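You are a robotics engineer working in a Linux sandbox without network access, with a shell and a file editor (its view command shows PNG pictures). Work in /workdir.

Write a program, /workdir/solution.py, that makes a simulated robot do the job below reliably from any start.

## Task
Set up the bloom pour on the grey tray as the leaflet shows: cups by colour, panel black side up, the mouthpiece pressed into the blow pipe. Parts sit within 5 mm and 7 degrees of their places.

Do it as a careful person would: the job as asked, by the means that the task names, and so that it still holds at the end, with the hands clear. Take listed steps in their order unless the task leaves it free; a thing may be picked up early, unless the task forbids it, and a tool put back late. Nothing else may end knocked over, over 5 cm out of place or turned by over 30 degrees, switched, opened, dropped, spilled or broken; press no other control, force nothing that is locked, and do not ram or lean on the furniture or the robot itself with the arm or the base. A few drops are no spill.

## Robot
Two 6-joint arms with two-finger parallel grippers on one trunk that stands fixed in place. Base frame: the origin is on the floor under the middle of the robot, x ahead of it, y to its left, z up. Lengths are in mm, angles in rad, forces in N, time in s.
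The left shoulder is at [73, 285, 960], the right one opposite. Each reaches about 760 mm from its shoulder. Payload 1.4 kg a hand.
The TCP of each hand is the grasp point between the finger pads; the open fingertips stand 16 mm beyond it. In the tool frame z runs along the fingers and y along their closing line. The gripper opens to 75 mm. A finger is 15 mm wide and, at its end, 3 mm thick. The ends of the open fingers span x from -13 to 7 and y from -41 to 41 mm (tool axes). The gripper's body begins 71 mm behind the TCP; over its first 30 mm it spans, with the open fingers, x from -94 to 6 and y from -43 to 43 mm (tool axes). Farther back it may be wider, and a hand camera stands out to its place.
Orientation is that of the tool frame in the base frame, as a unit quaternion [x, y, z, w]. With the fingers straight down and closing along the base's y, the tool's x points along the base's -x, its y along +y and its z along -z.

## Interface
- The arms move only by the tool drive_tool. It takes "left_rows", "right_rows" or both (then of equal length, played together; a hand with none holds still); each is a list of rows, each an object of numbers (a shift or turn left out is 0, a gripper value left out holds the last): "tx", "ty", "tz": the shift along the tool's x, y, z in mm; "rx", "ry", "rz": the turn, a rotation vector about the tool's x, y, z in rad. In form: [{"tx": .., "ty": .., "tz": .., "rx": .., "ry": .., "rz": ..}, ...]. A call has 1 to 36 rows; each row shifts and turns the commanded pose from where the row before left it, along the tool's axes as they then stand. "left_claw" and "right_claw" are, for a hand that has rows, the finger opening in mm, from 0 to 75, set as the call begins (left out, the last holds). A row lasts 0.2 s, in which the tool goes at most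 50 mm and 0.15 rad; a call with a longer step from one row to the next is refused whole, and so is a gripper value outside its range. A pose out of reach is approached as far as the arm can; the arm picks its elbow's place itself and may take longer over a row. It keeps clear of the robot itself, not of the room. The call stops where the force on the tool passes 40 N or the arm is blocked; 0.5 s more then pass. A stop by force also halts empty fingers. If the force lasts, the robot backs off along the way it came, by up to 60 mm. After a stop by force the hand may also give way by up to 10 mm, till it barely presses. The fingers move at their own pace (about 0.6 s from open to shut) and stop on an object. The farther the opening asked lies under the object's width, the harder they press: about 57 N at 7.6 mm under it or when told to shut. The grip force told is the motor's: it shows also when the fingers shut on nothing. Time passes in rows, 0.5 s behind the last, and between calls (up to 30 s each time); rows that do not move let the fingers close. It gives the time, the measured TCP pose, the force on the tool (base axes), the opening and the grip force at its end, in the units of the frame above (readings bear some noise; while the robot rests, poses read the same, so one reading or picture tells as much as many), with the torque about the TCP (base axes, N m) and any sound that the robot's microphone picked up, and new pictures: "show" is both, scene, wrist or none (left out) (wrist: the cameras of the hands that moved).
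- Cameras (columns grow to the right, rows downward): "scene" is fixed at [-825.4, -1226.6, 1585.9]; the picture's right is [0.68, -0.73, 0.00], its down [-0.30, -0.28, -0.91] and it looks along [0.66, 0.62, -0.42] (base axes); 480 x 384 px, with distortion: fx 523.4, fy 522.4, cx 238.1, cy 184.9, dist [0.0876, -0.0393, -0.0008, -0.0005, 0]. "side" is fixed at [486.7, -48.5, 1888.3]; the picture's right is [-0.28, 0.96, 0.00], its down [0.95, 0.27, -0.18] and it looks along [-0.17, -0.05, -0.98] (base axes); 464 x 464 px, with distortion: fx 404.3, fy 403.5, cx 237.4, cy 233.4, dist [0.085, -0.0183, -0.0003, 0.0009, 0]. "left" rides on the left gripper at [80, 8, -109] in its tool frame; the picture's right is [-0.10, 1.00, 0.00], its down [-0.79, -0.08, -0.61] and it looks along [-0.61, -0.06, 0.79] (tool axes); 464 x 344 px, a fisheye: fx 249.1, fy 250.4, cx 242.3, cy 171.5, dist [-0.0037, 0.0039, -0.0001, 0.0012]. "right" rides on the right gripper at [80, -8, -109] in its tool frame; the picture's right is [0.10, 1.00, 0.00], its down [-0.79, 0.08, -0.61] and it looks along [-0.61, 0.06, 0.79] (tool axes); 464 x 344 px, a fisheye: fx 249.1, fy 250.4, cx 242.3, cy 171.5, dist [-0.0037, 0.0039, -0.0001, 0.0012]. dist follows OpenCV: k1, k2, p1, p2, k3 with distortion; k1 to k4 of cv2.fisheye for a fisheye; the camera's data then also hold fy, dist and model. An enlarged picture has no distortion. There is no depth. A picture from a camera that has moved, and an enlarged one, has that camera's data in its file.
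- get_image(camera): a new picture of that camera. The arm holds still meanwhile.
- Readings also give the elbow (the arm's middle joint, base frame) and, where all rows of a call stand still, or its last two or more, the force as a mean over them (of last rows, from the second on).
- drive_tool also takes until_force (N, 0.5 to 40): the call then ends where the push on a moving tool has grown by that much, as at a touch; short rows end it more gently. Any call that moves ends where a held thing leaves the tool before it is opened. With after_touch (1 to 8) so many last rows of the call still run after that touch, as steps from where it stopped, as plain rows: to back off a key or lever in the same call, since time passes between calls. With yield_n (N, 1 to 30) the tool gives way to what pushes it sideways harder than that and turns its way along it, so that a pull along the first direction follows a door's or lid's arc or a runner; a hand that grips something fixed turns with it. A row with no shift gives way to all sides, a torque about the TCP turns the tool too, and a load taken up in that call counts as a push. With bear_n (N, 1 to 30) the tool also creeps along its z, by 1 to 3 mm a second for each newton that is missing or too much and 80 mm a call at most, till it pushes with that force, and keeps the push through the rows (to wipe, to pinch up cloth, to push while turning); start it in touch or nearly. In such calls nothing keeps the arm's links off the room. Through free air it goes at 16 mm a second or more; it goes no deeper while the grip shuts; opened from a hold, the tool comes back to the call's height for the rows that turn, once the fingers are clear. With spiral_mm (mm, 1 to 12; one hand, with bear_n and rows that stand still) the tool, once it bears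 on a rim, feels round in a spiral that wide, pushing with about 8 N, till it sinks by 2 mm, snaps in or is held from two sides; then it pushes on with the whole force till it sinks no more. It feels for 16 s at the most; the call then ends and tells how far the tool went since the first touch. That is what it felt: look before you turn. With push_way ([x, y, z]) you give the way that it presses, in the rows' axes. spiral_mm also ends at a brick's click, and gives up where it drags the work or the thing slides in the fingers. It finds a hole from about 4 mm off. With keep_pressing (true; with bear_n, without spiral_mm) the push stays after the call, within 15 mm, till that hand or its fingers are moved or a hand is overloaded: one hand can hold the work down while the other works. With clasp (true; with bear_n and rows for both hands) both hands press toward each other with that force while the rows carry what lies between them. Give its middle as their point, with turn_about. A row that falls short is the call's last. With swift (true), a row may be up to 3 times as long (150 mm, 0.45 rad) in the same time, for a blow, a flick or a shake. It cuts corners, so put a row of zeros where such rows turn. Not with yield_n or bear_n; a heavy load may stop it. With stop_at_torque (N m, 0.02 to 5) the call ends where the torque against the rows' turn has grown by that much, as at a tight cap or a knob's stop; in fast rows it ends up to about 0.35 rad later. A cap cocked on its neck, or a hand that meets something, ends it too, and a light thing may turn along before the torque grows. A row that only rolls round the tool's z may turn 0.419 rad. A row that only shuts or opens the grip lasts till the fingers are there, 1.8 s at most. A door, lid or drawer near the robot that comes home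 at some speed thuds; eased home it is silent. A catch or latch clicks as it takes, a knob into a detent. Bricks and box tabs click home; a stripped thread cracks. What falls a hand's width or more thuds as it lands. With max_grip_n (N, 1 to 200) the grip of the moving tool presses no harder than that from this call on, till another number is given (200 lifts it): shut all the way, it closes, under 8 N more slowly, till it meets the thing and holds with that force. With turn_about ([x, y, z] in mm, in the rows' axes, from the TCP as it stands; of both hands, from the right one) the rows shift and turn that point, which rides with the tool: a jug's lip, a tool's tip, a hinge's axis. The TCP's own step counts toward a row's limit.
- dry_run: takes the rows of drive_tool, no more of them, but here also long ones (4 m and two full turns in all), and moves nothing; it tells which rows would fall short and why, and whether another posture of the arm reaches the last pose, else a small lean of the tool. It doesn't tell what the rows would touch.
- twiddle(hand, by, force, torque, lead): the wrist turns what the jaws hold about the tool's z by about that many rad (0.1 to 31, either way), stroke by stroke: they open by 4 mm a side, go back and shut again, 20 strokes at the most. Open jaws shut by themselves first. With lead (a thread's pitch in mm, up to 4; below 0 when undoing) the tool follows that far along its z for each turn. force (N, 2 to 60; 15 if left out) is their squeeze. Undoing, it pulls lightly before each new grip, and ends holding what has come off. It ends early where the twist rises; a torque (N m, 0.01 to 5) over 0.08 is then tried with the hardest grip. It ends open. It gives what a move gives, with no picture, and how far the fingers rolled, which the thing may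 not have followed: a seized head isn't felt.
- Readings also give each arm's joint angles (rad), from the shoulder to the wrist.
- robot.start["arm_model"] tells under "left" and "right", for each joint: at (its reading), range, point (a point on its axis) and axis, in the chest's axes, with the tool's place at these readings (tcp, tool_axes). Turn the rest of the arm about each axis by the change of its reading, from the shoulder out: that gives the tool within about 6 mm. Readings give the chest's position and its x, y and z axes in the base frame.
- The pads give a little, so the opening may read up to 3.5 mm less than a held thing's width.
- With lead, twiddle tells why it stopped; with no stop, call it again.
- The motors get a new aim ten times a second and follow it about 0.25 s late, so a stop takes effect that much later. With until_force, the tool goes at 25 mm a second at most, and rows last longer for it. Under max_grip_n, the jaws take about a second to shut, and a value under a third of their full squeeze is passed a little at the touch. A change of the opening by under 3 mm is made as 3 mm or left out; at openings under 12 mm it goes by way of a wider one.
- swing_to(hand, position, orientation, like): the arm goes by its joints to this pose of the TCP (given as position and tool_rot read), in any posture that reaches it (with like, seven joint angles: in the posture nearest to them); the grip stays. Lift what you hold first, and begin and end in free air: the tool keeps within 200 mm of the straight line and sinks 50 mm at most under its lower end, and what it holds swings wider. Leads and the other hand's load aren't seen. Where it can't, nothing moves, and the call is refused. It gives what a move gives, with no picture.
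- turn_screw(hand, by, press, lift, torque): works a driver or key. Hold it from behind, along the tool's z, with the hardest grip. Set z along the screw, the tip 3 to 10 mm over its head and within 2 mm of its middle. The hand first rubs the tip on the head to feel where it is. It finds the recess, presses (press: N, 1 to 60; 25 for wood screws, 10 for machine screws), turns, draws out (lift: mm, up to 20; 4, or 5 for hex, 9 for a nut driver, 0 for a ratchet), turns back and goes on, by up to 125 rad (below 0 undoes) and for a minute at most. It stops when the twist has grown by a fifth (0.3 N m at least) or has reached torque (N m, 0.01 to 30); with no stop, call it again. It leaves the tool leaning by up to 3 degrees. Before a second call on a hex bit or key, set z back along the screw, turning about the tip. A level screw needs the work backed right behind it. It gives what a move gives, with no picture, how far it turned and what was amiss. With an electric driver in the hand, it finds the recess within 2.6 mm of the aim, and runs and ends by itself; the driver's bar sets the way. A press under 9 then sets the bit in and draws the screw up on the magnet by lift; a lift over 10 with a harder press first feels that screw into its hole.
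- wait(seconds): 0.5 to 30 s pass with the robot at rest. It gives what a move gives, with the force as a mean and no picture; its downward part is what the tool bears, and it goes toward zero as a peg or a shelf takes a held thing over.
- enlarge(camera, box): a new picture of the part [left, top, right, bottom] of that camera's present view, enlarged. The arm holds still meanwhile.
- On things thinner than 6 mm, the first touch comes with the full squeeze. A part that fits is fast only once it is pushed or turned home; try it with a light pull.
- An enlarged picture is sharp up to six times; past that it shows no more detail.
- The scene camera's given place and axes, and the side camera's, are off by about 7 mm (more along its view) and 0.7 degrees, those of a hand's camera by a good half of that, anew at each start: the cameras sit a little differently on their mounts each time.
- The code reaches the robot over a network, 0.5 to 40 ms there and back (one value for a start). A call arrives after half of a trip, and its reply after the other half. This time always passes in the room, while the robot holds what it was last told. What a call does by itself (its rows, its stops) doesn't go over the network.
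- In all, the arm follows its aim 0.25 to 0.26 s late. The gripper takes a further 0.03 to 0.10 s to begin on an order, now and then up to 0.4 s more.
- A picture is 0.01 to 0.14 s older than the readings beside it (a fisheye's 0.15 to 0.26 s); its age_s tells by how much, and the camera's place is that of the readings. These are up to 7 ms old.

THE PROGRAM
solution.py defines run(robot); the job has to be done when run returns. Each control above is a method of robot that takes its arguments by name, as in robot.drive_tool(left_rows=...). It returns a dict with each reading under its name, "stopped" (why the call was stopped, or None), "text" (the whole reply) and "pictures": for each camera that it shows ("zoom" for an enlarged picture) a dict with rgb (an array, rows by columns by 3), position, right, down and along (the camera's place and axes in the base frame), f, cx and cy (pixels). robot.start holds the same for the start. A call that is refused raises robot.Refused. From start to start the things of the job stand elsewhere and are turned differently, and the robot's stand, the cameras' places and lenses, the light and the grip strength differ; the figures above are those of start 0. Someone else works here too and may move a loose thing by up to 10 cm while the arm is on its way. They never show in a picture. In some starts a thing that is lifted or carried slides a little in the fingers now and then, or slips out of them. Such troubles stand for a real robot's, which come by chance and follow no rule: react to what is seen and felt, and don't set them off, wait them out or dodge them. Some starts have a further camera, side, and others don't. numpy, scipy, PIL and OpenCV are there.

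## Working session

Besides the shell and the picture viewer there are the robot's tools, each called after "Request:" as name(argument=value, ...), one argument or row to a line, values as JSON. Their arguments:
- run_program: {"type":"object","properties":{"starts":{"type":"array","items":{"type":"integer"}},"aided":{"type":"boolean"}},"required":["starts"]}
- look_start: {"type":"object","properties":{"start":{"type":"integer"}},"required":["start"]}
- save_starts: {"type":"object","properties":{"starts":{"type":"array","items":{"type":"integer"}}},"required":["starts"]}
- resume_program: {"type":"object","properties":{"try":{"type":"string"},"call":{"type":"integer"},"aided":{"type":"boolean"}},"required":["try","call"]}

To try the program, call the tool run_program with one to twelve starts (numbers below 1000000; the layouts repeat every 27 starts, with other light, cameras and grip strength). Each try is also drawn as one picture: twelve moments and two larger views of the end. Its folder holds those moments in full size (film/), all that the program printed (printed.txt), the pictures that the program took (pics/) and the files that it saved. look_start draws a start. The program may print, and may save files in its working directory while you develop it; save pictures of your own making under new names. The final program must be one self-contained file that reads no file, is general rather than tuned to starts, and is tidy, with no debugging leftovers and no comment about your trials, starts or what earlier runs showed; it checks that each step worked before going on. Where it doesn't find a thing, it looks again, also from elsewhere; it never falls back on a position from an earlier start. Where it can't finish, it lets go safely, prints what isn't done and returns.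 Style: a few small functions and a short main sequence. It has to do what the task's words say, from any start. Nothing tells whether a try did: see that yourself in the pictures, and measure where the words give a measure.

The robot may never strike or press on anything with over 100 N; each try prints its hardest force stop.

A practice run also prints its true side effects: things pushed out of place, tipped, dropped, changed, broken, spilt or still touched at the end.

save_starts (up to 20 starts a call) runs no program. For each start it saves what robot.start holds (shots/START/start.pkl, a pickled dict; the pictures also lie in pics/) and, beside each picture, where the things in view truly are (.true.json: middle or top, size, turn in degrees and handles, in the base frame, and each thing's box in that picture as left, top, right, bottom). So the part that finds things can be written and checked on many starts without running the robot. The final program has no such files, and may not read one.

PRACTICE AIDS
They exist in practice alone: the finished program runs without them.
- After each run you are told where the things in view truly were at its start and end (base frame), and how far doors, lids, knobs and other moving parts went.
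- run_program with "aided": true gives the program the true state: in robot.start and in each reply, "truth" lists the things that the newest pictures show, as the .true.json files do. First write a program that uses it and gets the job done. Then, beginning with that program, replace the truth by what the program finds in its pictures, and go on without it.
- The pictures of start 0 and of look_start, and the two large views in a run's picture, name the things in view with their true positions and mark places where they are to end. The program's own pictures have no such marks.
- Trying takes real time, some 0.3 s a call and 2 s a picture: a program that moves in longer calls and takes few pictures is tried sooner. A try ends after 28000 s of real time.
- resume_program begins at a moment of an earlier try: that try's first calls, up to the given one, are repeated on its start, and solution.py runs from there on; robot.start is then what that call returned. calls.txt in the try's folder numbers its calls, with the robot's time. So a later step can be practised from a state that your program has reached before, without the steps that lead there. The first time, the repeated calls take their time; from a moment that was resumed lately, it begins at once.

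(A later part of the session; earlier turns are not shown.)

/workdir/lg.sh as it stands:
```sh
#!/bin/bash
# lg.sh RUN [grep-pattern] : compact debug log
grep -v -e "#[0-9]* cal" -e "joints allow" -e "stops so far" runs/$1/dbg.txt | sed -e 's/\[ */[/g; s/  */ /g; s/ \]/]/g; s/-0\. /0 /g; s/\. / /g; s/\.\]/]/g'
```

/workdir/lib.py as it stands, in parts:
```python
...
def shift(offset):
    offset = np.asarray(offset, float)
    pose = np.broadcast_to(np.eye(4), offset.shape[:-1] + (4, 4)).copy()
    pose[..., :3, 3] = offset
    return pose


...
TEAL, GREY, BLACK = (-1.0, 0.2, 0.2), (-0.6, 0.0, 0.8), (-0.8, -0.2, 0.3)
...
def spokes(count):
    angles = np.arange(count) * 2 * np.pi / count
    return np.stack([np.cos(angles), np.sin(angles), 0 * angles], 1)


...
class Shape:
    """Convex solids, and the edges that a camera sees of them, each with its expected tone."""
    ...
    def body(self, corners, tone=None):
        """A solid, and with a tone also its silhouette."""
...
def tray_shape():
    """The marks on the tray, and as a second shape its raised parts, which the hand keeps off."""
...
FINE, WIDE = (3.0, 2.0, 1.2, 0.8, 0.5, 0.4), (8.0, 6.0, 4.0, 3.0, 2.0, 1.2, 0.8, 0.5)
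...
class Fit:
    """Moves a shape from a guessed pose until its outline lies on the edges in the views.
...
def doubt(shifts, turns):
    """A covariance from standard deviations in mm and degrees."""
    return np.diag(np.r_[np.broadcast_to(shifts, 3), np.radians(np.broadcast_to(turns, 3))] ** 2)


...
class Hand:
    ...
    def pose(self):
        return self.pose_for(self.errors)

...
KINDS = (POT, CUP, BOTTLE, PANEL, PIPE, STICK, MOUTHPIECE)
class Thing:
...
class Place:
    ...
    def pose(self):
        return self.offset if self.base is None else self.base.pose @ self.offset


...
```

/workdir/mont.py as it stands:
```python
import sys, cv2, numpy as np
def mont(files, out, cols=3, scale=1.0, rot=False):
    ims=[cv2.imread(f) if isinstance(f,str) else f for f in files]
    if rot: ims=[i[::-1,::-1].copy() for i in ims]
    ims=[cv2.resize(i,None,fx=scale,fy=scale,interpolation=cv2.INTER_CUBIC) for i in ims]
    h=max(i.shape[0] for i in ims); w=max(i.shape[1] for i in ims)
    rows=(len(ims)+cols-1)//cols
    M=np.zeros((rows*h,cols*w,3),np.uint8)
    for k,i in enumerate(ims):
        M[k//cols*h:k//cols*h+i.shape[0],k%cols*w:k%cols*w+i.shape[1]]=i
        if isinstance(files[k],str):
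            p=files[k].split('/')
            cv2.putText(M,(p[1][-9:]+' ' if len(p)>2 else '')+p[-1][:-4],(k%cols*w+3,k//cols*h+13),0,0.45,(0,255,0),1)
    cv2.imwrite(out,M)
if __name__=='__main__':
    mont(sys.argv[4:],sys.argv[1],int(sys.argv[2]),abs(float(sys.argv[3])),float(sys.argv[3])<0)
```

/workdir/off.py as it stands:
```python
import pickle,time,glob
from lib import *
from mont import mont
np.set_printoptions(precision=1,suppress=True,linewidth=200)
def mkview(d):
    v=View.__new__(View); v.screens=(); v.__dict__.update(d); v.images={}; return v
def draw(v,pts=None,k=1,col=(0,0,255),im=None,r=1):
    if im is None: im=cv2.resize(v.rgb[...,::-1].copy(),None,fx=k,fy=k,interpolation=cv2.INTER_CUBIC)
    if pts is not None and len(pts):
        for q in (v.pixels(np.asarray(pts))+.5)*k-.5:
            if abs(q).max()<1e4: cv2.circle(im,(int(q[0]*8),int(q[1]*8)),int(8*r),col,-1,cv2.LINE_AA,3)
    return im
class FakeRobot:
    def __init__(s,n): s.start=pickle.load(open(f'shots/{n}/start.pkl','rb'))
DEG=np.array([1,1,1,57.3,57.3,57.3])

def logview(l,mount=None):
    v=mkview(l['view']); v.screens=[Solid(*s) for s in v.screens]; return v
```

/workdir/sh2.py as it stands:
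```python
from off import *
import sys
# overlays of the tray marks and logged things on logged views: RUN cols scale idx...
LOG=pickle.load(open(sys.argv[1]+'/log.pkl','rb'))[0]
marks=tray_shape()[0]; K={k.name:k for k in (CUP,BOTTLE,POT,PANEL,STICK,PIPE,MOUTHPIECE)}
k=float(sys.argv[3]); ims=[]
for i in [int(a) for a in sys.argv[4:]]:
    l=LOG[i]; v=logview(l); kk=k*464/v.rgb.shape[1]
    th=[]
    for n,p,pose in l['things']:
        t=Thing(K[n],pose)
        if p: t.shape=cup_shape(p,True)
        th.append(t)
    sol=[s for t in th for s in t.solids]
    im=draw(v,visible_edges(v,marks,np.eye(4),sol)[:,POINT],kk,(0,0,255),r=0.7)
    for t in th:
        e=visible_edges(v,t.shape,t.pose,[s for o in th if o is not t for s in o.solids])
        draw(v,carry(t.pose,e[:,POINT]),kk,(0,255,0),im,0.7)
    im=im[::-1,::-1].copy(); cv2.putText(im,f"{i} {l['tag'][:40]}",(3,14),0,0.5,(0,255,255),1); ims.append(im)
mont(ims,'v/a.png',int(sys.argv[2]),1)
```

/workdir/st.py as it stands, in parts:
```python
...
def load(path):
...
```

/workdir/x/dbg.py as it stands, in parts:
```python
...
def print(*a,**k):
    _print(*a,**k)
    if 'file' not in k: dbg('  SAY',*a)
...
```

View /workdir/start0/pics/000_side.png

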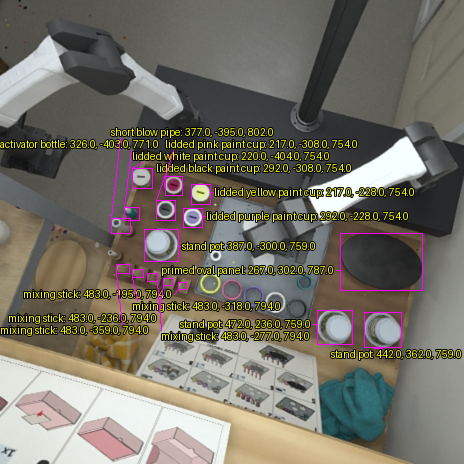

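```bash
cd /workdir && ./lg.sh 047_start13 | awk '/^== call 408/{p=1} /^== call 637/{p=0} p' | cut -c1-150 | awk '/creep/{printf "%s;", $0; next} {print}' | sed 's/ creep /c/g' | cut -c1-420
```

```text
== call 408 t1024 right bottle [-50.5 -385.2] -> [35 128 5] cost 16 yaw -82 pitch 20 h 42
 grip 56 -> 55.8 0.0N z 293.9
 #80 refit bottle 184/0.77 [1.6 -1.5 0.2 -0.1 -0.1 -1] -> [-49.1 -386.8 -0.3] yaw -8 lean 0.1 ERR[1.1 -1.9 -0.3]
c6mm n2 [0.9 0.6 0.2] w1.8 f3;c55mm n9 [0.5 -0.6 0.4] w1.2 f4; #81 refit bottle 92/0.88 [0.7 -1 0.5 0 0 -1.5] -> [-48.6 -387.9 0.2] yaw -9 lean 0.1 ERR[1.6 -2.9 0.2]
c0mm n2 [-0.5 -0.3 -0.3] w0.8 f3; grip 0 -> 26.9 14.8N z 41.9
 took 26.9 14.8N z 42
c35mm n6 [-0.1 0.1 -0.5] w1.7 f4; #83 hold 134/0.84 [1 0.5 -0.2 -0.1 -0.6 0.1] ERR[7.1 11.8 11.4]
c9mm n8 FAIL [-3.5 -5.9 -3.1] w9.5 f9; #85 hold 130/0.82 [0 0 -0.4 -0.1 0 0.1] ERR[0.9 1.9 -0.9]
c9mm n8 FAIL [5 8.1 1.5] w7.9 f11;c13mm n7 FAIL [3.7 5.8 -0.2] w9.2 f6;c23mm n13 [0.7 2.3 3.6] w7.2 f4; #87 hold 121/0.81 [-0.8 0 -1.1 0.1 1.8 0] ERR[4.2 7.2 -0.5]
c14mm n9 [-1.1 -1 -1] w12.1 f8; #89 hold 121/0.81 [-0.2 0 -0.4 0 -0.5 0.1] ERR[-0.1 0.5 -1.6]
c3mm n5 [-0.2 -0.4 0.9] w6.2 f11;c9mm n7 FAIL [0 0.8 0.3] w3.2 f3;c22mm n4 [0.4 -1.8 -2] w2.2 f4; #91 hold 122/0.81 [0.1 0 -0.2 0.1 -0.2 0] ERR[1.5 1.7 -0.1]
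c8mm n9 [-0.4 -0.2 2.3] w6.7 f13; #93 hold 118/0.79 [0 0 0 0 -0.1 0.1] ERR[2 3.8 2.7]
c8mm n8 [1.9 1.3 0.9] w2.6 f11;c9mm n11 FAIL [2.2 3.4 2.5] w4.0 f5;c20mm n6 [0 0.8 -1] w5.0 f4; SAY the bottle does not go into its place
 #95 hold 118/0.81 [-0.4 0 -0.4 0.1 4.1 0] ERR[1 -1.2 0.3]
c12mm n4 [0.6 0.2 -0] w1.3 f3; #97 hold 117/0.81 [-0.3 0 0.3 0.1 0.5 0] ERR[0.6 -1.1 -0]
c3mm n1 [-0.5 -0.4 -0.4] w0.7 f4;c8mm n2 [-0.7 -0.1 0] w0.7 f3;c14mm n4 [-1.3 1.2 1.7] w2.2 f8; grip 46 -> 46.0 0.1N z 39.4
c0mm n1 [0 0 0] w0.0 f1;c30mm n5 [-0.8 0.7 -0.3] w1.8 f4; #99 refit bottle 180/0.76 [-2.4 1.9 0.1 0 0 -0.8] -> [-52.6 -382.9 -0.4] yaw -8 lean 0.0 ERR[0.7 -1 -0.4]
 PUT bottle misfit [3.1 0]
== call 571 t1364 right bottle [-52.6 -382.9] -> [35 128 5] cost 16 yaw -68 pitch 30 h 42
 grip 56 -> 55.8 0.0N z 287.3
 #101 refit bottle 165/0.71 [0 -0.2 0 0 0.1 -0.8] -> [-52.7 -383.2 -0.3] yaw -9 lean 0.1 ERR[0.7 -1.2 -0.3]
c6mm n2 [-0.6 1.2 -0.3] w1.2 f3;c55mm n9 [-0.9 -0.1 -0.6] w1.5 f3; #102 refit bottle 80/0.81 [0.4 0.3 0.4 0 0 -1.6] -> [-52.2 -382.9 0] yaw -10 lean 0.1 ERR[1.1 -1 0]
c2mm n3 [-0.4 -0.6 0] w0.9 f4; grip 0 -> 26.9 15.1N z 42.0
 took 26.9 15.1N z 42
c35mm n6 [-0.3 0.1 -0.8] w0.8 f3; #104 hold 120/0.77 [-0.2 0.4 -0.4 -0.1 -0.5 0.1] ERR[0.1 1.4 0.6]
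c12mm n6 [0.8 -0.2 -1.7] w2.8 f11; #106 hold 119/0.74 [0.9 0 -0.5 0 1.9 0] ERR[0.2 0.2 -0.6]
c3mm n3 [-0.4 0.3 0.2] w1.9 f10;c8mm n7 [-0.8 -0.1 -0.2] w2.6 f2;c11mm n3 [-0.3 0.4 1.7] w1.3 f2; grip 46 -> 46.0 0.1N z 47.4
c0mm n1 [0 0 0] w0.0 f1;c30mm n7 [0.1 0.3 -0.3] w2.6 f10; #108 refit bottle 112/0.69 [0.1 -0.1 0.4 0 0 0.5] -> [35 128.2 5.4] yaw 135 lean 0.0 ERR[0.3 -0.9 0.4]
 PUT bottle misfit [0.5 0]
```

```bash
cd /workdir && for r in 047_start4 047_start7; do ./lg.sh $r | awk '/^==/{p=($0 ~ / panel /)} p' | sed -E 's/\(\[([-0-9.]+), ([-0-9.]+), 35.0\], [-0-9.]+\),? ?/P\1,\2 /g; s/\.0\b//g' | cut -c1-200 | awk '/creep/{printf "%s;", $0; next} {print}' | sed 's/ creep /c/g' | cut -c1-380; done
```

```text
== call 538 t1255 right panel [-74.9 305.3] -> [-50 0 65] cost 20 yaw 166 pitch 78 h 3
 grip 75 -> 75 0.0N z 292.8
 #98 refit panel 398/0.82 [-1.1 0.5 2.3 0.6 0 0.8] -> [-76 305.8 56.2] yaw 1 lean 0.6 ERR[-0.7 0.6 1.2]
c7mm n2 [0.7 -1.5 -3.2] w1.5 f10;c40mm n7 [0.4 0.2 0.8] w2.3 f13; #99 refit panel 190/0.87 [-0.2 -0.9 0.5 0 0.1 -0.4] -> [-76.3 304.9 56.7] yaw 0 lean 0.6 ERR[-1 -0.3 1.7]
c14mm n10 [0.4 0.6 0.6] w4.2 f3; TRUE before [P5.7,-0.9 P-82.3,54.1 ([-75.3, 305.1, 58], -90), P-80.3,-54.9 ] belief [-76.3 304.8 59.7]
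 grip 0 -> 5.5 56.6N z 87.1
 TRUE after [P5.7,-0.9 P-82.3,54.1 ([-74.3, 307.1, 67], -90), P-80.3,-54.9 ] belief [-76.3 304.8 59.7]
 took 5.5 56.6N z 87
 STOP 576 stopped in row 3 (right hand): the arm was blocked; the commanded pose is now the measured one
c35mm n13 FAIL [-1.4 -2.8 -26.9] w3.2 f6;c9mm n3 [-0.4 -0.8 1.2] w1.3 f12; TRUE before [P5.7,-0.9 P-82.3,54.1 ([-74.3, 306.1, 68], -90), P-80.3,-54.9 ] belief [-76.2 305.8 71.1]
 grip 75 -> 75 0.0N z 89.2
 TRUE after [P5.7,-0.9 P-82.3,54.1 ([-75.3, 304.1, 58], -90), P-80.3,-54.9 ] belief [-76 306.1 72.1]
c15mm n9 [-1 0.8 0.9] w3.8 f14;c23mm n6 [-0.8 0 -1.9] w8.4 f11; #101 refit panel 393/0.81 [0.7 0.4 -0.7 0 -0.1 0.5] -> [-75.6 305.3 55.9] yaw 1 lean 0.6 ERR[-0.3 1.2 0.9]
 TRUE away [P5.7,-0.9 P-82.3,54.1 ([-75.3, 304.1, 58], -90), P-80.3,-54.9 ] belief [-75.6 305.3 58.9]
 SAY the panel was not lifted
== call 607 t1390 right panel [-75.6 305.3] -> [-50 0 65] cost 24 yaw -24 pitch 79 h 3
 grip 75 -> 75 0.1N z 292.7
 #103 refit panel 285/0.83 [0.9 -0.3 0.4 -0.1 -0.2 -1.1] -> [-74.7 305 56.3] yaw -0 lean 0.5 ERR[0.6 0.9 1.3]
c10mm n3 [0.9 0.1 2.2] w2.8 f12;c40mm n7 [0.2 -0.5 -0.7] w3 f14; #104 refit panel 153/0.83 [-0.2 -0.1 0.8 0.2 0 0.3] -> [-74.9 305 57.2] yaw -0 lean 0.7 ERR[0.4 0.8 2.2]
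c13mm n15 [0.9 0.1 0.3] w17.9 f13; TRUE before [P5.7,-0.9 P-82.3,53.1 ([-75.3, 304.1, 58], -90), P-80.3,-54.9 ] belief [-74.9 304.9 60.2]
 grip 0 -> 5.5 57.3N z 85.4
 TRUE after [P5.7,-0.9 P-82.3,53.1 ([-74.3, 307.1, 68], -89), P-80.3,-54.9 ] belief [-74.9 304.9 60.2]
 took 5.5 57.3N z 85
 STOP 649 stopped in row 2 (right hand): the arm was blocked; the commanded pose is now the measured one
c35mm n12 [-0.6 -0.2 -2.1] w1.7 f13; #106 hold 338/0.88 [0 -1.3 -1.6 0.6 0.2 0.2] ERR[0.6 -0.5 -0.8]
c5mm n4 [0.2 -1.1 -0.3] w2.8 f5; #108 hold 368/0.95 [-0.5 0.7 0.5 -0.1 0 0.3] ERR[0.1 -0.6 -1.8]
c4mm n3 [0.3 0.2 0.2] w1.5 f4;c2mm n1 [-0.1 -0.1 0.5] w0.2 f5;c1mm n1 [-0.4 -0.3 -0.5] w0.5 f5; TRUE before [P5.7,-0.9 P-82.3,53.1 ([-50.3, 2.1, 85], -89), P-80.3,-54.9 ] belief [-49.4 1.9 83.1]
 grip 75 -> 75 0.0N z 100.8
 TRUE after [P5.7,-0.9 P-82.3,52.1 ([-51.3, 0.1, 69], -90), P-80.3,-54.9 ] belief [-49.4 1.9 83.1]
c18mm n8 [-0.2 0.1 -0.6] w1.4 f4;c23mm n5 [-0.9 0.4 -1.5] w1.7 f7; #110 refit panel 383/0.88 [-1.5 1.4 -1.4 0 0.2 0.5] -> [-51.5 1.4 63.6] yaw 0 lean 0.2 ERR[-0.2 1.3 -1.4]
 TRUE away [P5.7,-0.9 P-82.3,52.1 ([-51.3, 0.1, 68], -90), P-80.3,-54.9 ] belief [-51.5 1.4 66.6]
 PUT panel misfit [2.5 0.2]
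== call 619 t1435 right panel [-75.2 305.1] -> [-50 0 65] cost 20 yaw -27 pitch 75 h 3
 grip 75 -> 75.1 0.0N z 291.4
 #107 refit panel 232/0.72 [1.6 0.7 2.5 0.7 0.1 -0.7] -> [-73.6 305.8 56.9] yaw -1 lean 0.7 ERR[1.7 0.6 1.9]
c6mm n2 [-0.7 -0.2 0.8] w1 f7;c41mm n7 [0.6 0.3 1.2] w2.3 f8; #108 refit panel 142/0.82 [-1.3 -0.2 -0.2 -0.1 -0.1 -0.5] -> [-74.8 305.6 56.7] yaw -1 lean 0.6 ERR[0.5 0.5 1.7]
c17mm n8 [-0.5 0.4 0.1] w2 f3; TRUE before [P6.7,-0.9 P-81.3,53.1 ([-75.3, 305.1, 58], -90), P-83.3,-53.9 ] belief [-74.8 305.6 59.7]
 grip 0 -> 5.4 57.7N z 88.8
 TRUE after [P6.7,-0.9 P-81.3,53.1 ([-73.3, 309.1, 70], -89), P-83.3,-53.9 ] belief [-74.8 305.6 59.7]
 took 5.4 57.7N z 89
c35mm n13 [-0.1 0.3 -0.3] w2.4 f6; #110 hold 335/0.89 [-0.1 0.4 2.9 1 0.8 -0.1] ERR[0.7 0.6 -0.8]
c3mm n5 [0.1 -0.8 -1.8] w3.5 f5; #112 hold 297/0.79 [0.7 0.1 0.4 0 0.3 0.2] ERR[0.7 1.1 -2]
c2mm n1 [0.4 -0.5 -0.8] w0.5 f3;c1mm n1 [-1 -0.9 -1.6] w1.5 f5;c1mm n1 [0.1 -0.2 -1.6] w1.5 f4; TRUE before [P6.7,-0.9 P-81.3,53.1 ([-46.3, 3.1, 91], -88), P-83.3,-53.9 ] belief [-47.7 4.1 90]
 grip 75 -> 74.8 0.1N z 112.5
 TRUE after [P6.7,-0.9 P-81.3,53.1 ([-47.3, 0.1, 75], -90), P-83.3,-53.9 ] belief [-47.7 4.1 90]
c30mm n5 [0.2 0.7 0.8] w1.4 f5;c23mm n5 [-0.5 0.3 -0.8] w3.5 f6; #114 refit panel 398/0.92 [3.8 3.6 -1.2 0 0.1 2.1] -> [-46.1 3.5 63.8] yaw 1 lean 0.1 ERR[0.2 1.4 -1.2]
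 TRUE away [P6.7,-0.9 P-80.3,53.1 ([-46.3, 2.1, 68], -89), P-83.3,-53.9 ] belief [-46.1 3.5 66.8]
 PUT panel misfit [5.4 1]
== call 693 t1591 left panel [-46.1 3.5] -> [-50 0 65] cost 17 yaw 18 pitch 78 h 3
 grip 75 -> 75.1 0.0N z 290.7
 #116 refit panel 199/0.59 [0.2 0.1 1 -0.2 -0.1 0.9] -> [-45.9 3.6 64.8] yaw 2 lean 0.2 ERR[0.4 1.5 -0.2]
c5mm n2 [-0.4 0.9 -0.6] w0.9 f3;c41mm n7 [0.2 0.2 0.3] w3.2 f5; #117 refit panel 134/0.72 [0.1 0.9 0.3 0 -0.1 0] -> [-45.9 4.5 65.1] yaw 2 lean 0.2 ERR[0.4 2.4 0.1]
c18mm n8 [-0.7 0.2 -1.4] w2 f4; TRUE before [P6.7,-0.9 P-80.3,53.1 ([-46.3, 2.1, 69], -89), P-83.3,-53.9 ] belief [-45.9 4.5 68.1]
 grip 0 -> 5.4 57.9N z 99.9
 TRUE after [P6.7,-0.9 P-80.3,53.1 ([-45.3, -2.9, 84], -90), P-83.3,-53.9 ] belief [-45.9 4.5 68.1]
 took 5.4 57.9N z 100
c35mm n6 [-0.2 -0.1 -0.6] w2.2 f6; #119 hold 334/0.86 [-1.2 0.8 6.8 0.5 1.2 0.1] ERR[0.4 0.4 -1.8]
c14mm n3 [1.3 -0.2 0.3] w1.7 f3; #121 hold 355/0.91 [0.2 0.9 0.9 -0.1 0.1 0.1] ERR[0.9 -0.2 -2.9]
c3mm n7 FAIL [2.7 0.4 -1] w3.4 f3;c3mm n2 [1.3 0.4 -0.5] w1 f2;c1mm n1 [0.3 0.3 -1.2] w1.3 f3; TRUE before [P6.7,-0.9 P-80.3,53.1 ([-49.3, -0.9, 80], -90), P-83.3,-53.9 ] belief [-49.3 -0.8 76.9]
 grip 75 -> 75.1 0.0N z 91
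 TRUE after [P6.7,-0.9 P-80.3,53.1 ([-49.3, 1.1, 68], -90), P-83.3,-53.9 ] belief [-49.2 -0.8 76.9]
c5mm n4 [2.5 0.4 1.4] w2.9 f4;c23mm n5 [0 -0.3 -0.4] w2.4 f5; #123 refit panel 448/0.98 [0.6 -1.4 -2.8 -0.1 -0.1 0.2] -> [-49.4 -1.4 62.2] yaw 0 lean 0.2 ERR[-0.1 -2.5 -2.8]
 TRUE away [P6.7,-0.9 P-80.3,53.1 ([-49.3, 1.1, 68], -90), P-83.3,-53.9 ] belief [-49.4 -1.4 65.2]
 PUT panel misfit [3.2 0.4]
```

```bash
cd /workdir && python sh2.py runs/047_start7 3 1.0 107 114 123 && python - <<'E'
import json
d=json.load(open('/workdir/shots/0/pics/000_side.true.json'))
print([t for t in d['things'] if 'panel' in t['name']])
E
grep -n "#8[23] " runs/047_start13/dbg.txt | cut -c1-150; python - <<'E'
import pickle,numpy as np
np.set_printoptions(precision=2,suppress=True,linewidth=200)
M=pickle.load(open('/workdir/runs/047_start13/moves.pkl','rb'))
for m in M:
    if 436<=m['call']<=456: print(m['call'],m['motors'],((m['aims'][-1]-m['motors'])*1000).round(),np.round(m['force']))
E
```

```text
[{'name': 'primed oval panel', 'centre': [267.0, 302.0, 787.0], 'size': [220.0, 150.0, 6.0], 'yaw': -90.0, 'tilt': 0, 'foot_top_z': [784.0, 790.0], 'box': [340, 233, 422, 290]}]
229:  #83 cal r 36/0.18 [ 5.1  4.9  6.6  1.2 -0.8 -0.3]
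230:  #83 cal2 r 166/0.43 [ 5.3  9.8  8.5  2.2 -1.1 -0.4]
231:  #83 hold 134/0.84 [ 1.   0.5 -0.2 -0.1 -0.6  0.1] ERR[ 7.1 11.8 11.4]
436 [ 1.    1.26  0.51  0.97 -0.04 -0.05] [  7.   6.   9.  -8.  -9. -11.] [-6. -9. -1.]
439 [ 1.    1.26  0.52  0.97 -0.03 -0.05] [  6.  20. -23. -17.   9. -12.] [-5. -8. -1.]
440 [ 1.    1.28  0.48  0.95 -0.03 -0.06] [ 7. 13. -1. -8. 12. -9.] [-5. -9. -0.]
441 [ 1.01  1.28  0.5   0.98 -0.03 -0.05] [  3. -26.   4.  -9.   9.   5.] [ 5.  9. -1.]
442 [ 1.    1.27  0.53  0.97 -0.03 -0.05] [ -6. -19. -36.  -9.   7.   5.] [-0. -0. -2.]
443 [ 1.    1.26  0.51  0.95 -0.03 -0.05] [ -6.  33. -38.   3. -11.   5.] [-6. -9. -0.]
444 [ 1.    1.28  0.48  0.95 -0.04 -0.05] [ -4.  21. -15.   7.  -7.   5.] [-6. -8. -0.]
445 [ 1.    1.27  0.52  0.96 -0.03 -0.05] [ -4. -18. -16.  -0.  12.   5.] [ 6.  9. -1.]
446 [ 1.    1.27  0.53  0.95 -0.03 -0.05] [ -6.  33. -42.   1.  13.   5.] [-5. -8. -0.]
449 [ 1.    1.28  0.52  0.95 -0.03 -0.05] [ -4.  26. -25.  -6.  13. -14.] [-4. -5.  1.]
450 [ 1.01  1.29  0.49  0.94 -0.03 -0.06] [  6.  26. -24.   1.  14. -12.] [ -6. -10.  -0.]
451 [ 1.01  1.3   0.48  0.94 -0.03 -0.06] [  6.  16.  -8.   7.  10. -12.] [-2. -3.  0.]
452 [ 1.01  1.3   0.47  0.95 -0.04 -0.06] [  6. -32.  27.   4.  -8.  -7.] [ 6.  9. -1.]
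453 [ 1.01  1.28  0.48  0.97 -0.03 -0.06] [  6. -19.  36. -15.  15.   9.] [-3. -6. -0.]
454 [ 1.01  1.3   0.49  0.96 -0.03 -0.05] [  4.  18.  34. -19.  13.   9.] [1. 2. 5.]
455 [ 1.    1.28  0.51  0.95 -0.02 -0.05] [ -5. -20.  14. -19.  10.   6.] [3. 5. 2.]
456 [ 1.    1.29  0.49  0.92 -0.03 -0.06] [ -5.  19. -19.  14. -10. -14.] [-6. -9. -0.]
```

View /workdir/v/a.png

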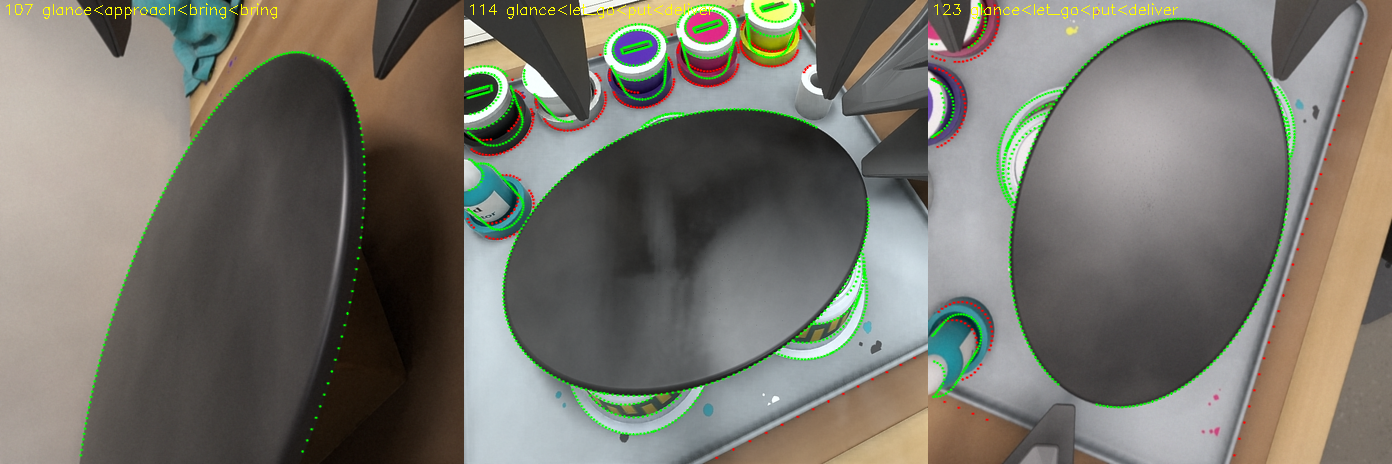

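```bash
cd /workdir && grep -h " cal [lr] " runs/047_start*/dbg.txt | awk '{split($4,a,"/"); n++; if (a[2]<0.55) {b++; print $1,$3,$4}} END{print n,b}' | tr '\n' ';'; echo; cat > pn.py <<'E'
from off import *
K={k.name:k for k in KINDS}
CASES=[('047_start7',[106,107],(-75.3,305.1,55)),('047_start7',[113,114],(-46.3,2.1,65)),('047_start7',[115,116],(-46.3,2.1,65)),('047_start7',[122,123],(-49.3,1.1,65)),
 ('047_start4',[97,98],(-75.3,305.1,55)),('047_start4',[100,101],(-75.3,304.1,55)),('047_start4',[102,103],(-75.3,304.1,55)),('047_start4',[109,110],(-51.3,0.1,65))]
def shp(a,b,z0,z1): return Shape().body(np.vstack([spokes(120)*(a,b,1)+z*Z for z in (z0,z1)]),BLACK)
L={r:pickle.load(open(f'runs/{r}/log.pkl','rb'))[0] for r in ('047_start7','047_start4')}
for a,b,z0,z1,zs in ((75,110,1,5,1),(75,110,1,5,.02),(74.5,109.5,1,5,1),(74.5,109.5,1,5,.02),(75,110,2.5,3.5,1),(75,110,2.5,3.5,.02),(74.5,109.5,2,4,1)):
    s=shp(a,b,z0,z1); out=[]
    for r,idx,p in CASES:
        V=[logview(L[r][i]) for i in idx]
        f=Fit(V,s,shift(p),doubt((2.5,2.5,zs),(.3*zs,.3*zs,5)))
        out.append(' '.join(f'{x:.1f}' for x in f.step[:3])+f' {f.share:.2f}')
    print((a,b,z0,z1,zs),' | '.join(out))
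print([np.round(logview(L[r][i[0]]).pose[:3,3]-p) for r,i,p in CASES])
E
python pn.py
```

```text
#60 r 15/0.54;#38 r 127/0.54;#40 r 113/0.48;#83 r 36/0.18;#87 r 84/0.34;#89 r 134/0.50;#93 r 141/0.51;#104 r 134/0.53;#123 l 6/0.27;#47 r 120/0.51;#49 r 116/0.48;#116 l 45/0.48;#121 r 287/0.53;#123 r 227/0.43;313 14;
(75, 110, 1, 5, 1) 2.5 0.6 1.6 0.65 | 0.2 1.4 -1.2 0.93 | 0.2 1.5 -0.2 0.58 | -0.1 -2.5 -2.8 0.98 | -0.8 0.4 1.3 0.82 | -0.3 1.0 1.0 0.81 | 0.3 0.4 1.6 0.83 | -0.2 1.3 -1.4 0.88
(75, 110, 1, 5, 0.02) 5.9 1.0 0.0 0.51 | -0.5 1.0 -0.0 0.74 | -0.1 1.8 0.0 0.55 | -0.6 -2.1 -0.0 0.70 | -0.6 0.6 0.0 0.39 | -0.1 0.8 0.0 0.38 | 4.5 1.2 0.0 0.56 | -0.9 0.8 -0.0 0.59
(74.5, 109.5, 1, 5, 1) 2.4 -0.1 1.8 0.63 | -0.3 1.5 0.1 0.94 | -0.1 2.2 0.1 0.58 | 0.0 -2.8 -0.9 0.98 | -0.3 -0.8 1.7 0.82 | 0.1 -0.2 1.5 0.81 | -0.2 -0.3 1.8 0.83 | -0.6 1.4 -0.2 0.90
(74.5, 109.5, 1, 5, 0.02) 6.3 0.5 0.0 0.51 | -0.3 1.5 0.0 0.94 | 0.3 2.4 0.0 0.53 | -0.1 -2.7 -0.0 0.85 | -0.1 -0.0 0.0 0.36 | 0.4 0.3 0.0 0.36 | 5.2 0.7 0.0 0.56 | -0.7 1.4 -0.0 0.88
(75, 110, 2.5, 3.5, 1) 3.6 -1.3 2.2 0.54 | 0.2 1.5 0.2 0.93 | -0.2 4.0 1.2 0.59 | -0.1 -2.5 -1.5 0.98 | -0.3 -2.5 2.6 0.80 | 0.0 -1.7 2.3 0.79 | 0.8 -2.0 2.3 0.66 | -0.2 1.4 -0.0 0.88
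(75, 110, 2.5, 3.5, 0.02) 7.7 -0.5 0.0 0.39 | 0.2 1.5 0.0 0.94 | 3.2 4.0 0.0 0.48 | -0.4 -2.3 -0.0 0.81 | -0.9 -1.7 -0.0 0.26 | -0.5 -1.2 -0.0 0.24 | 6.6 -1.0 0.0 0.39 | -0.2 1.3 -0.0 0.87
(74.5, 109.5, 2, 4, 1) 3.3 -1.3 2.1 0.60 | -0.3 1.5 1.0 0.94 | -0.4 4.0 1.0 0.61 | 0.0 -2.8 0.0 0.98 | -0.2 -2.8 2.5 0.85 | 0.2 -2.0 2.3 0.79 | 0.6 -2.0 2.2 0.69 | -0.6 1.4 0.8 0.90
[array([-116., -169.,   80.]), array([-84.,  21., 277.]), array([-97., 192.,  70.]), array([ 25., -61., 384.]), array([  62., -235.,   74.]), array([  59., -235.,   84.]), array([-117., -184.,   64.]), array([-77.,  22., 262.])]
```

```bash
cd /workdir && grep "#12[13] cal" runs/047_start7/dbg.txt; python sh2.py runs/047_start7 2 1.6 122 123
```

```text
  #121 cal r 287/0.53 [-0.1 -0.3  0.1 -0.  -0.  -0. ]
  #121 cal2 r 523/0.75 [-1.  -0.3 -0.5 -0.   0.   0.1]
  #123 cal r 227/0.43 [-0.6 -1.3  0.3 -0.1  0.  -0.1]
  #123 cal2 r 546/0.73 [-1.4 -2.1 -1.4 -0.   0.1 -0. ]
```

View /workdir/v/a.png

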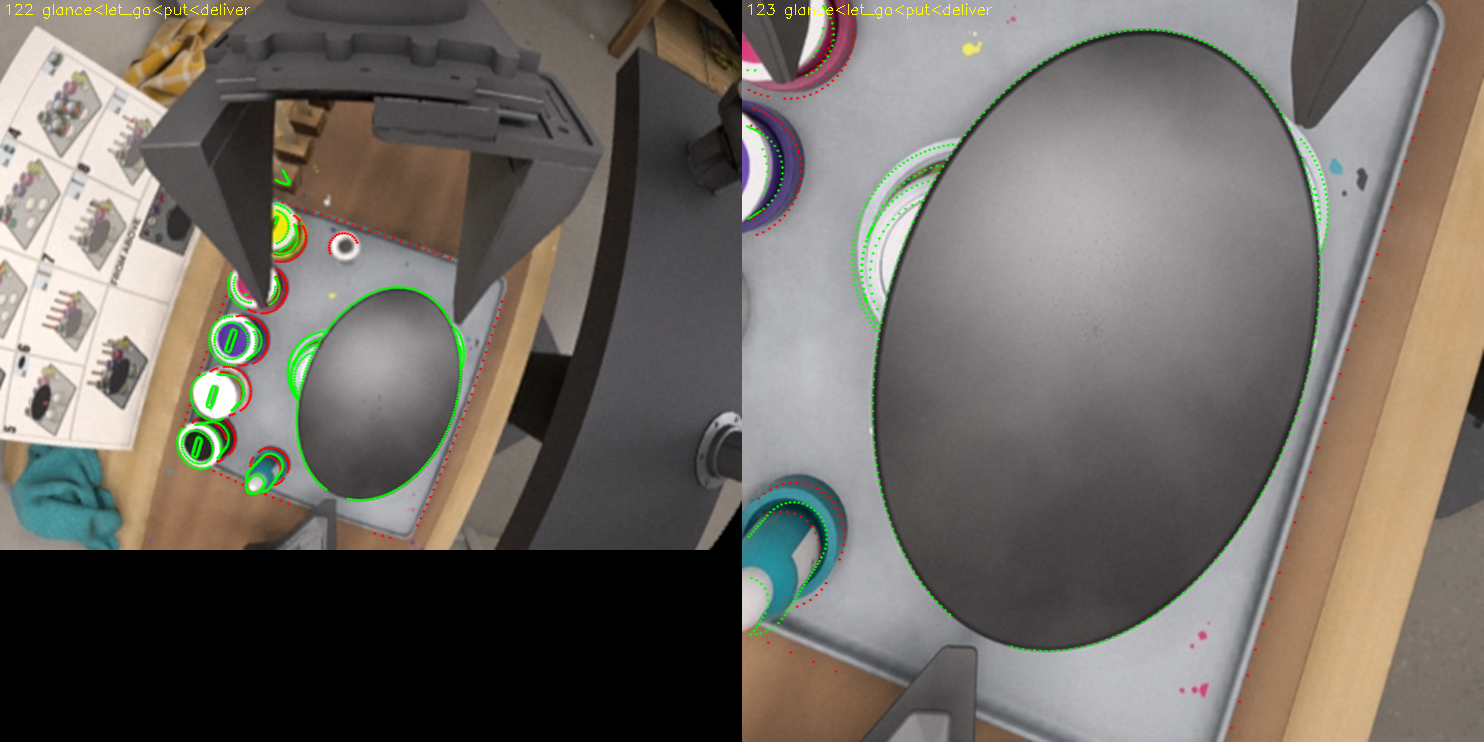

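```bash
cd /workdir && cat > cf.py <<'E'
from off import *
import sys
K={k.name:k for k in KINDS}; marks=tray_shape()[0]
def things(l):
    th=[]
    for n,p,pose in l['things']:
        t=Thing(K[n],pose); th.append(t)
    return th
for run in sys.argv[1:]:
    L=pickle.load(open(f'runs/{run}/log.pkl','rb'))[0]; n=0; out=[]
    for i,l in enumerate(L[:-1]):
        if l['view']['fisheye'] is not None and L[i+1]['view']['fisheye'] is None and l['things']:
            V=[logview(l),logview(L[i+1])]; sol=[s for t in things(l) for s in t.solids]
            f0=Fit(V,marks,np.eye(4),doubt(0.05,0.01),sol); n+=1
            if f0.expected<60: continue
            f=max((Fit(V,marks,np.eye(4),doubt(3,0.7),sol,sp) for sp in (FINE,WIDE)),key=lambda f:f.seen)
            if f.seen>1.12*f0.seen:
                each=[Fit([v],marks,np.eye(4),doubt(3,0.7),sol,WIDE) for v in V]
                print(run[4:],i,l['side'][0],l['tag'][7:18],f'{f0.seen}/{f0.share:.2f} -> {f.seen}/{f.share:.2f}',f.step*DEG,'each',*[f'{e.seen}/{e.share:.2f}' for e in each])
    print(n)
E
python cf.py 047_start7 047_start4 047_start13
```

```text
start7 48 r set_down<<g 69/0.29 -> 129/0.55 [ 0.  -0.4  0.5  0.1 -0.1 -0. ] each 105/0.55 23/0.52
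start7 113 l let_go<put< 297/0.45 -> 467/0.71 [-0.   1.3 -0.4  0.  -0.1  0. ] each 264/0.74 221/0.74
start7 115 l approach<br 25/0.25 -> 43/0.46 [ 1.1  0.9  0.1  0.1  0.  -0.2] each 31/0.55 19/0.49
start7 122 r let_go<put< 145/0.29 -> 313/0.62 [ 0.  -2.7 -2.3 -0.1 -0.4 -0.1] each 254/0.67 94/0.66
start7 177 r set_down<<g 109/0.64 -> 125/0.74 [-0.   0.2  0.1  0.   0.2  0.1] each 68/0.80 64/0.75
89
start4 48 l set_down<<g 63/0.62 -> 75/0.74 [ 0.2 -0.1 -1.1 -0.2 -0.1 -0.1] each 67/0.85 16/0.73
start4 57 l set_down<<g 106/0.65 -> 126/0.80 [ 0.4  0.1 -0.5  0.3 -0.   0. ] each 112/0.86 25/0.83
start4 75 l set_down<<g 227/0.62 -> 255/0.70 [ 0.1 -0.3  0.   0.1  0.   0.2] each 230/0.69 26/0.90
start4 109 l let_go<put< 133/0.20 -> 465/0.69 [-1.2  1.9 -0.5 -0.1 -0.   0.1] each 263/0.73 220/0.69
55
start13 82 r set_down<<g 12/0.04 -> 24/0.11 [ 1.   4.4  6.3  0.8 -0.  -0.2] each 13/0.07 3/0.04
start13 84 r set_down<<g 133/0.51 -> 166/0.66 [ 0.7  0.5 -0.6  0.1 -0.1  0.1] each 129/0.68 42/0.70
start13 86 r set_down<<g 20/0.07 -> 182/0.68 [ 3.6  6.   0.4 -0.2 -0.1 -0. ] each 121/0.68 67/0.75
start13 88 r set_down<<g 112/0.43 -> 154/0.59 [ 0.4  0.3 -1.7  0.3 -0.2  0.1] each 129/0.68 44/0.66
start13 103 r set_down<<g 131/0.54 -> 168/0.67 [ 0.2 -0.5 -0.3  0.4 -0.1  0.2] each 125/0.74 50/0.63
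start13 105 r set_down<<g 91/0.44 -> 135/0.66 [ 0.4 -0.4  0.4  0.2 -0.   0.2] each 103/0.66 36/0.73
start13 107 r let_go<put< 144/0.56 -> 165/0.63 [-0.2 -0.3 -0.4  0.3 -0.3 -0. ] each 136/0.71 48/0.72
44
```

```bash
cd /workdir && ./lg.sh 047_start4 | awk '/^== call 692/{p=1} p' | cut -c1-150 | awk '/creep/{printf "%s;", $0; next} {print}' | sed 's/ creep /c/g' | cut -c1-330 | head -24; python - <<'E'
import pickle,numpy as np,glob
np.set_printoptions(precision=1,suppress=True,linewidth=200)
R=[]
for r in glob.glob('/workdir/runs/04[147]_start*/moves.pkl'):
    M=pickle.load(open(r,'rb'))
    for a,b in zip(M,M[1:]):
        if len(b['aims'])==3 and a['side']==b['side'] and b['call']==a['call']+1 and not b['stopped']:
            R.append(np.r_[b['motors'],b['aims'][-1]-b['motors'],b['motors']-a['motors'],b['t']-a['t']])
R=np.array(R)
for lo,hi in ((.4,.5),(.5,.55),(.55,.6),(.6,.7),(.7,.8),(.8,1),(1,1.3),(1.3,2.5)):
    S=R[(R[:,2]>lo)&(R[:,2]<=hi)]
    if len(S)<4: continue
    o=[]
    for j in (1,2,3):
        for sg in (-1,1):
            m=S[:,12+j]*sg>0.003; o.append(f"{np.median(S[m,6+j])*1e3:4.0f}±{np.std(S[m,6+j])*1e3:2.0f}" if m.sum()>2 else '   -   ')
    print(lo,len(S),' '.join(o),'dt %.2f'%np.median(S[:,-1]))
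E
```

```text
== call 692 t1574 left stick [139.3 -192.1] -> [112.7 125.3 8] cost 30 yaw -0 pitch 40 h 88
 grip 22 -> 22.1 0.1N z 291.2
 #112 refit stick 135/0.85 [0.1 0 0.1 0 0.2 0] -> [140.5 -191.7 -0.4] yaw 0 lean 0.2 ERR[-1 0.1 -0.4]
c8mm n2 [0.5 -2.4 -0.5] w2.4 f12;c64mm n11 [0.3 0.3 -0.2] w3.1 f13; #113 refit stick 66/1.00 [0.2 -0.1 0 -0.2 0.4 -0.2] -> [141.4 -192.6 1] yaw 0 lean 0.5 ERR[0.3 -0.5 1]
c2mm n2 [0 -1.5 -0.1] w1.4 f9; grip 0 -> 1.1 57.7N z 90.0
 took 1.1 57.7N z 90
c45mm n18 FAIL [-2 1.6 -7.1] w5.7 f4; #115 refit black cup 229/0.80 [0 0 0 0 0 0.7] -> [112.9 126 4.8] yaw 2 lean 0.3 ERR[0.2 0.8 -0.2]
 #115 hold 117/0.90 [0.2 0.2 0.1 0 0.6 0.2] ERR[-0.2 1.2 0.8]
c12mm n4 [1 -0.3 1] w1.8 f10; #117 refit black cup 246/0.87 [0 0.1 0.1 0 0 -2.6] -> [113.1 126.3 5.2] yaw 1 lean 0.4 ERR[0.3 1.1 0.2]
 #117 hold 109/0.84 [0 0.1 0 0 0.1 0] ERR[-0.1 2.3 0.5]
c3mm n1 [0.4 -0.2 -1.5] w0.5 f3;c7mm n3 [0.2 -0.8 1.2] w1.6 f9;c43mm n9 [0.7 0 1.8] w2.0 f9; grip 16 -> 16.0 0.1N z 98.1
c0mm n1 [0 0 0] w0.0 f1;c35mm n6 [-0.8 -0.6 -1.5] w2.3 f4; #119 refit stick 64/0.48 [-0.1 -0.8 0 0.7 -0.1 0] -> [113.1 126.3 8.2] yaw -86 lean 0.4 ERR[1.3 2.8 -0.8]
 RELOCATE stick
 #121 refit stick 51/0.35 [-0.9 -1.8 0.1 -0.2 0.3 -0] -> [192.2 214.1 0] yaw 5 lean 0.0 ERR[80.5 91 -9]
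 found stick [192.2 214.1 0]
 PUT stick misfit [118.9 85.3]
== call 772 t1766 left stick [192.2 214.1] -> [113.1 126.3 8.2] cost 22 yaw 5 pitch 30 h 119
 grip 22 -> 22.1 0.0N z 294.9
 #123 refit stick 87/0.40 [0.7 1.3 0.1 1.2 1.3 -0.2] -> [192.2 214.1 0] yaw 5 lean 0.0 ERR[80.5 91 -9]
 RELOCATE stick
 #125 refit stick 64/0.59 [-2.6 8.1 -0.1 -0.4 -5.9 0.9] -> [27.5 160.7 0.3] yaw 2 lean 5.9 ERR[-90.9 37.8 -9]
 found stick [27.5 160.7 0.3]
 SAY things have been moved near the stick
== call 782 t1807 left stick [27.5 160.7] -> [112.2 -125.6 7.8] cost 14 yaw 2 pitch 56 h 100
0.4 26  -11±20   18± 8  -12±16    1±28   -8±12   15±13 dt 0.90
0.5 18  -18±22   13±22  -31±10   -8±18    1±16   13±17 dt 0.90
0.55 22  -30±16   14±10  -10±17    5±21  -17±22   12±15 dt 0.90
0.6 89  -26±22   22±18  -11±18    0±18  -13±16   16±13 dt 0.90
0.7 159  -35± 8   24± 9  -18±14   13±13  -19±11   13±11 dt 0.90
0.8 728  -34± 8   23± 7  -16±12   12±10  -14± 8   12±10 dt 0.90
1 1036  -31± 5   24± 5  -19± 9    9± 9  -13± 8   11± 7 dt 0.90
1.3 1716  -25± 6   19± 6  -17± 6   11± 5  -14±11   14±10 dt 0.90
```

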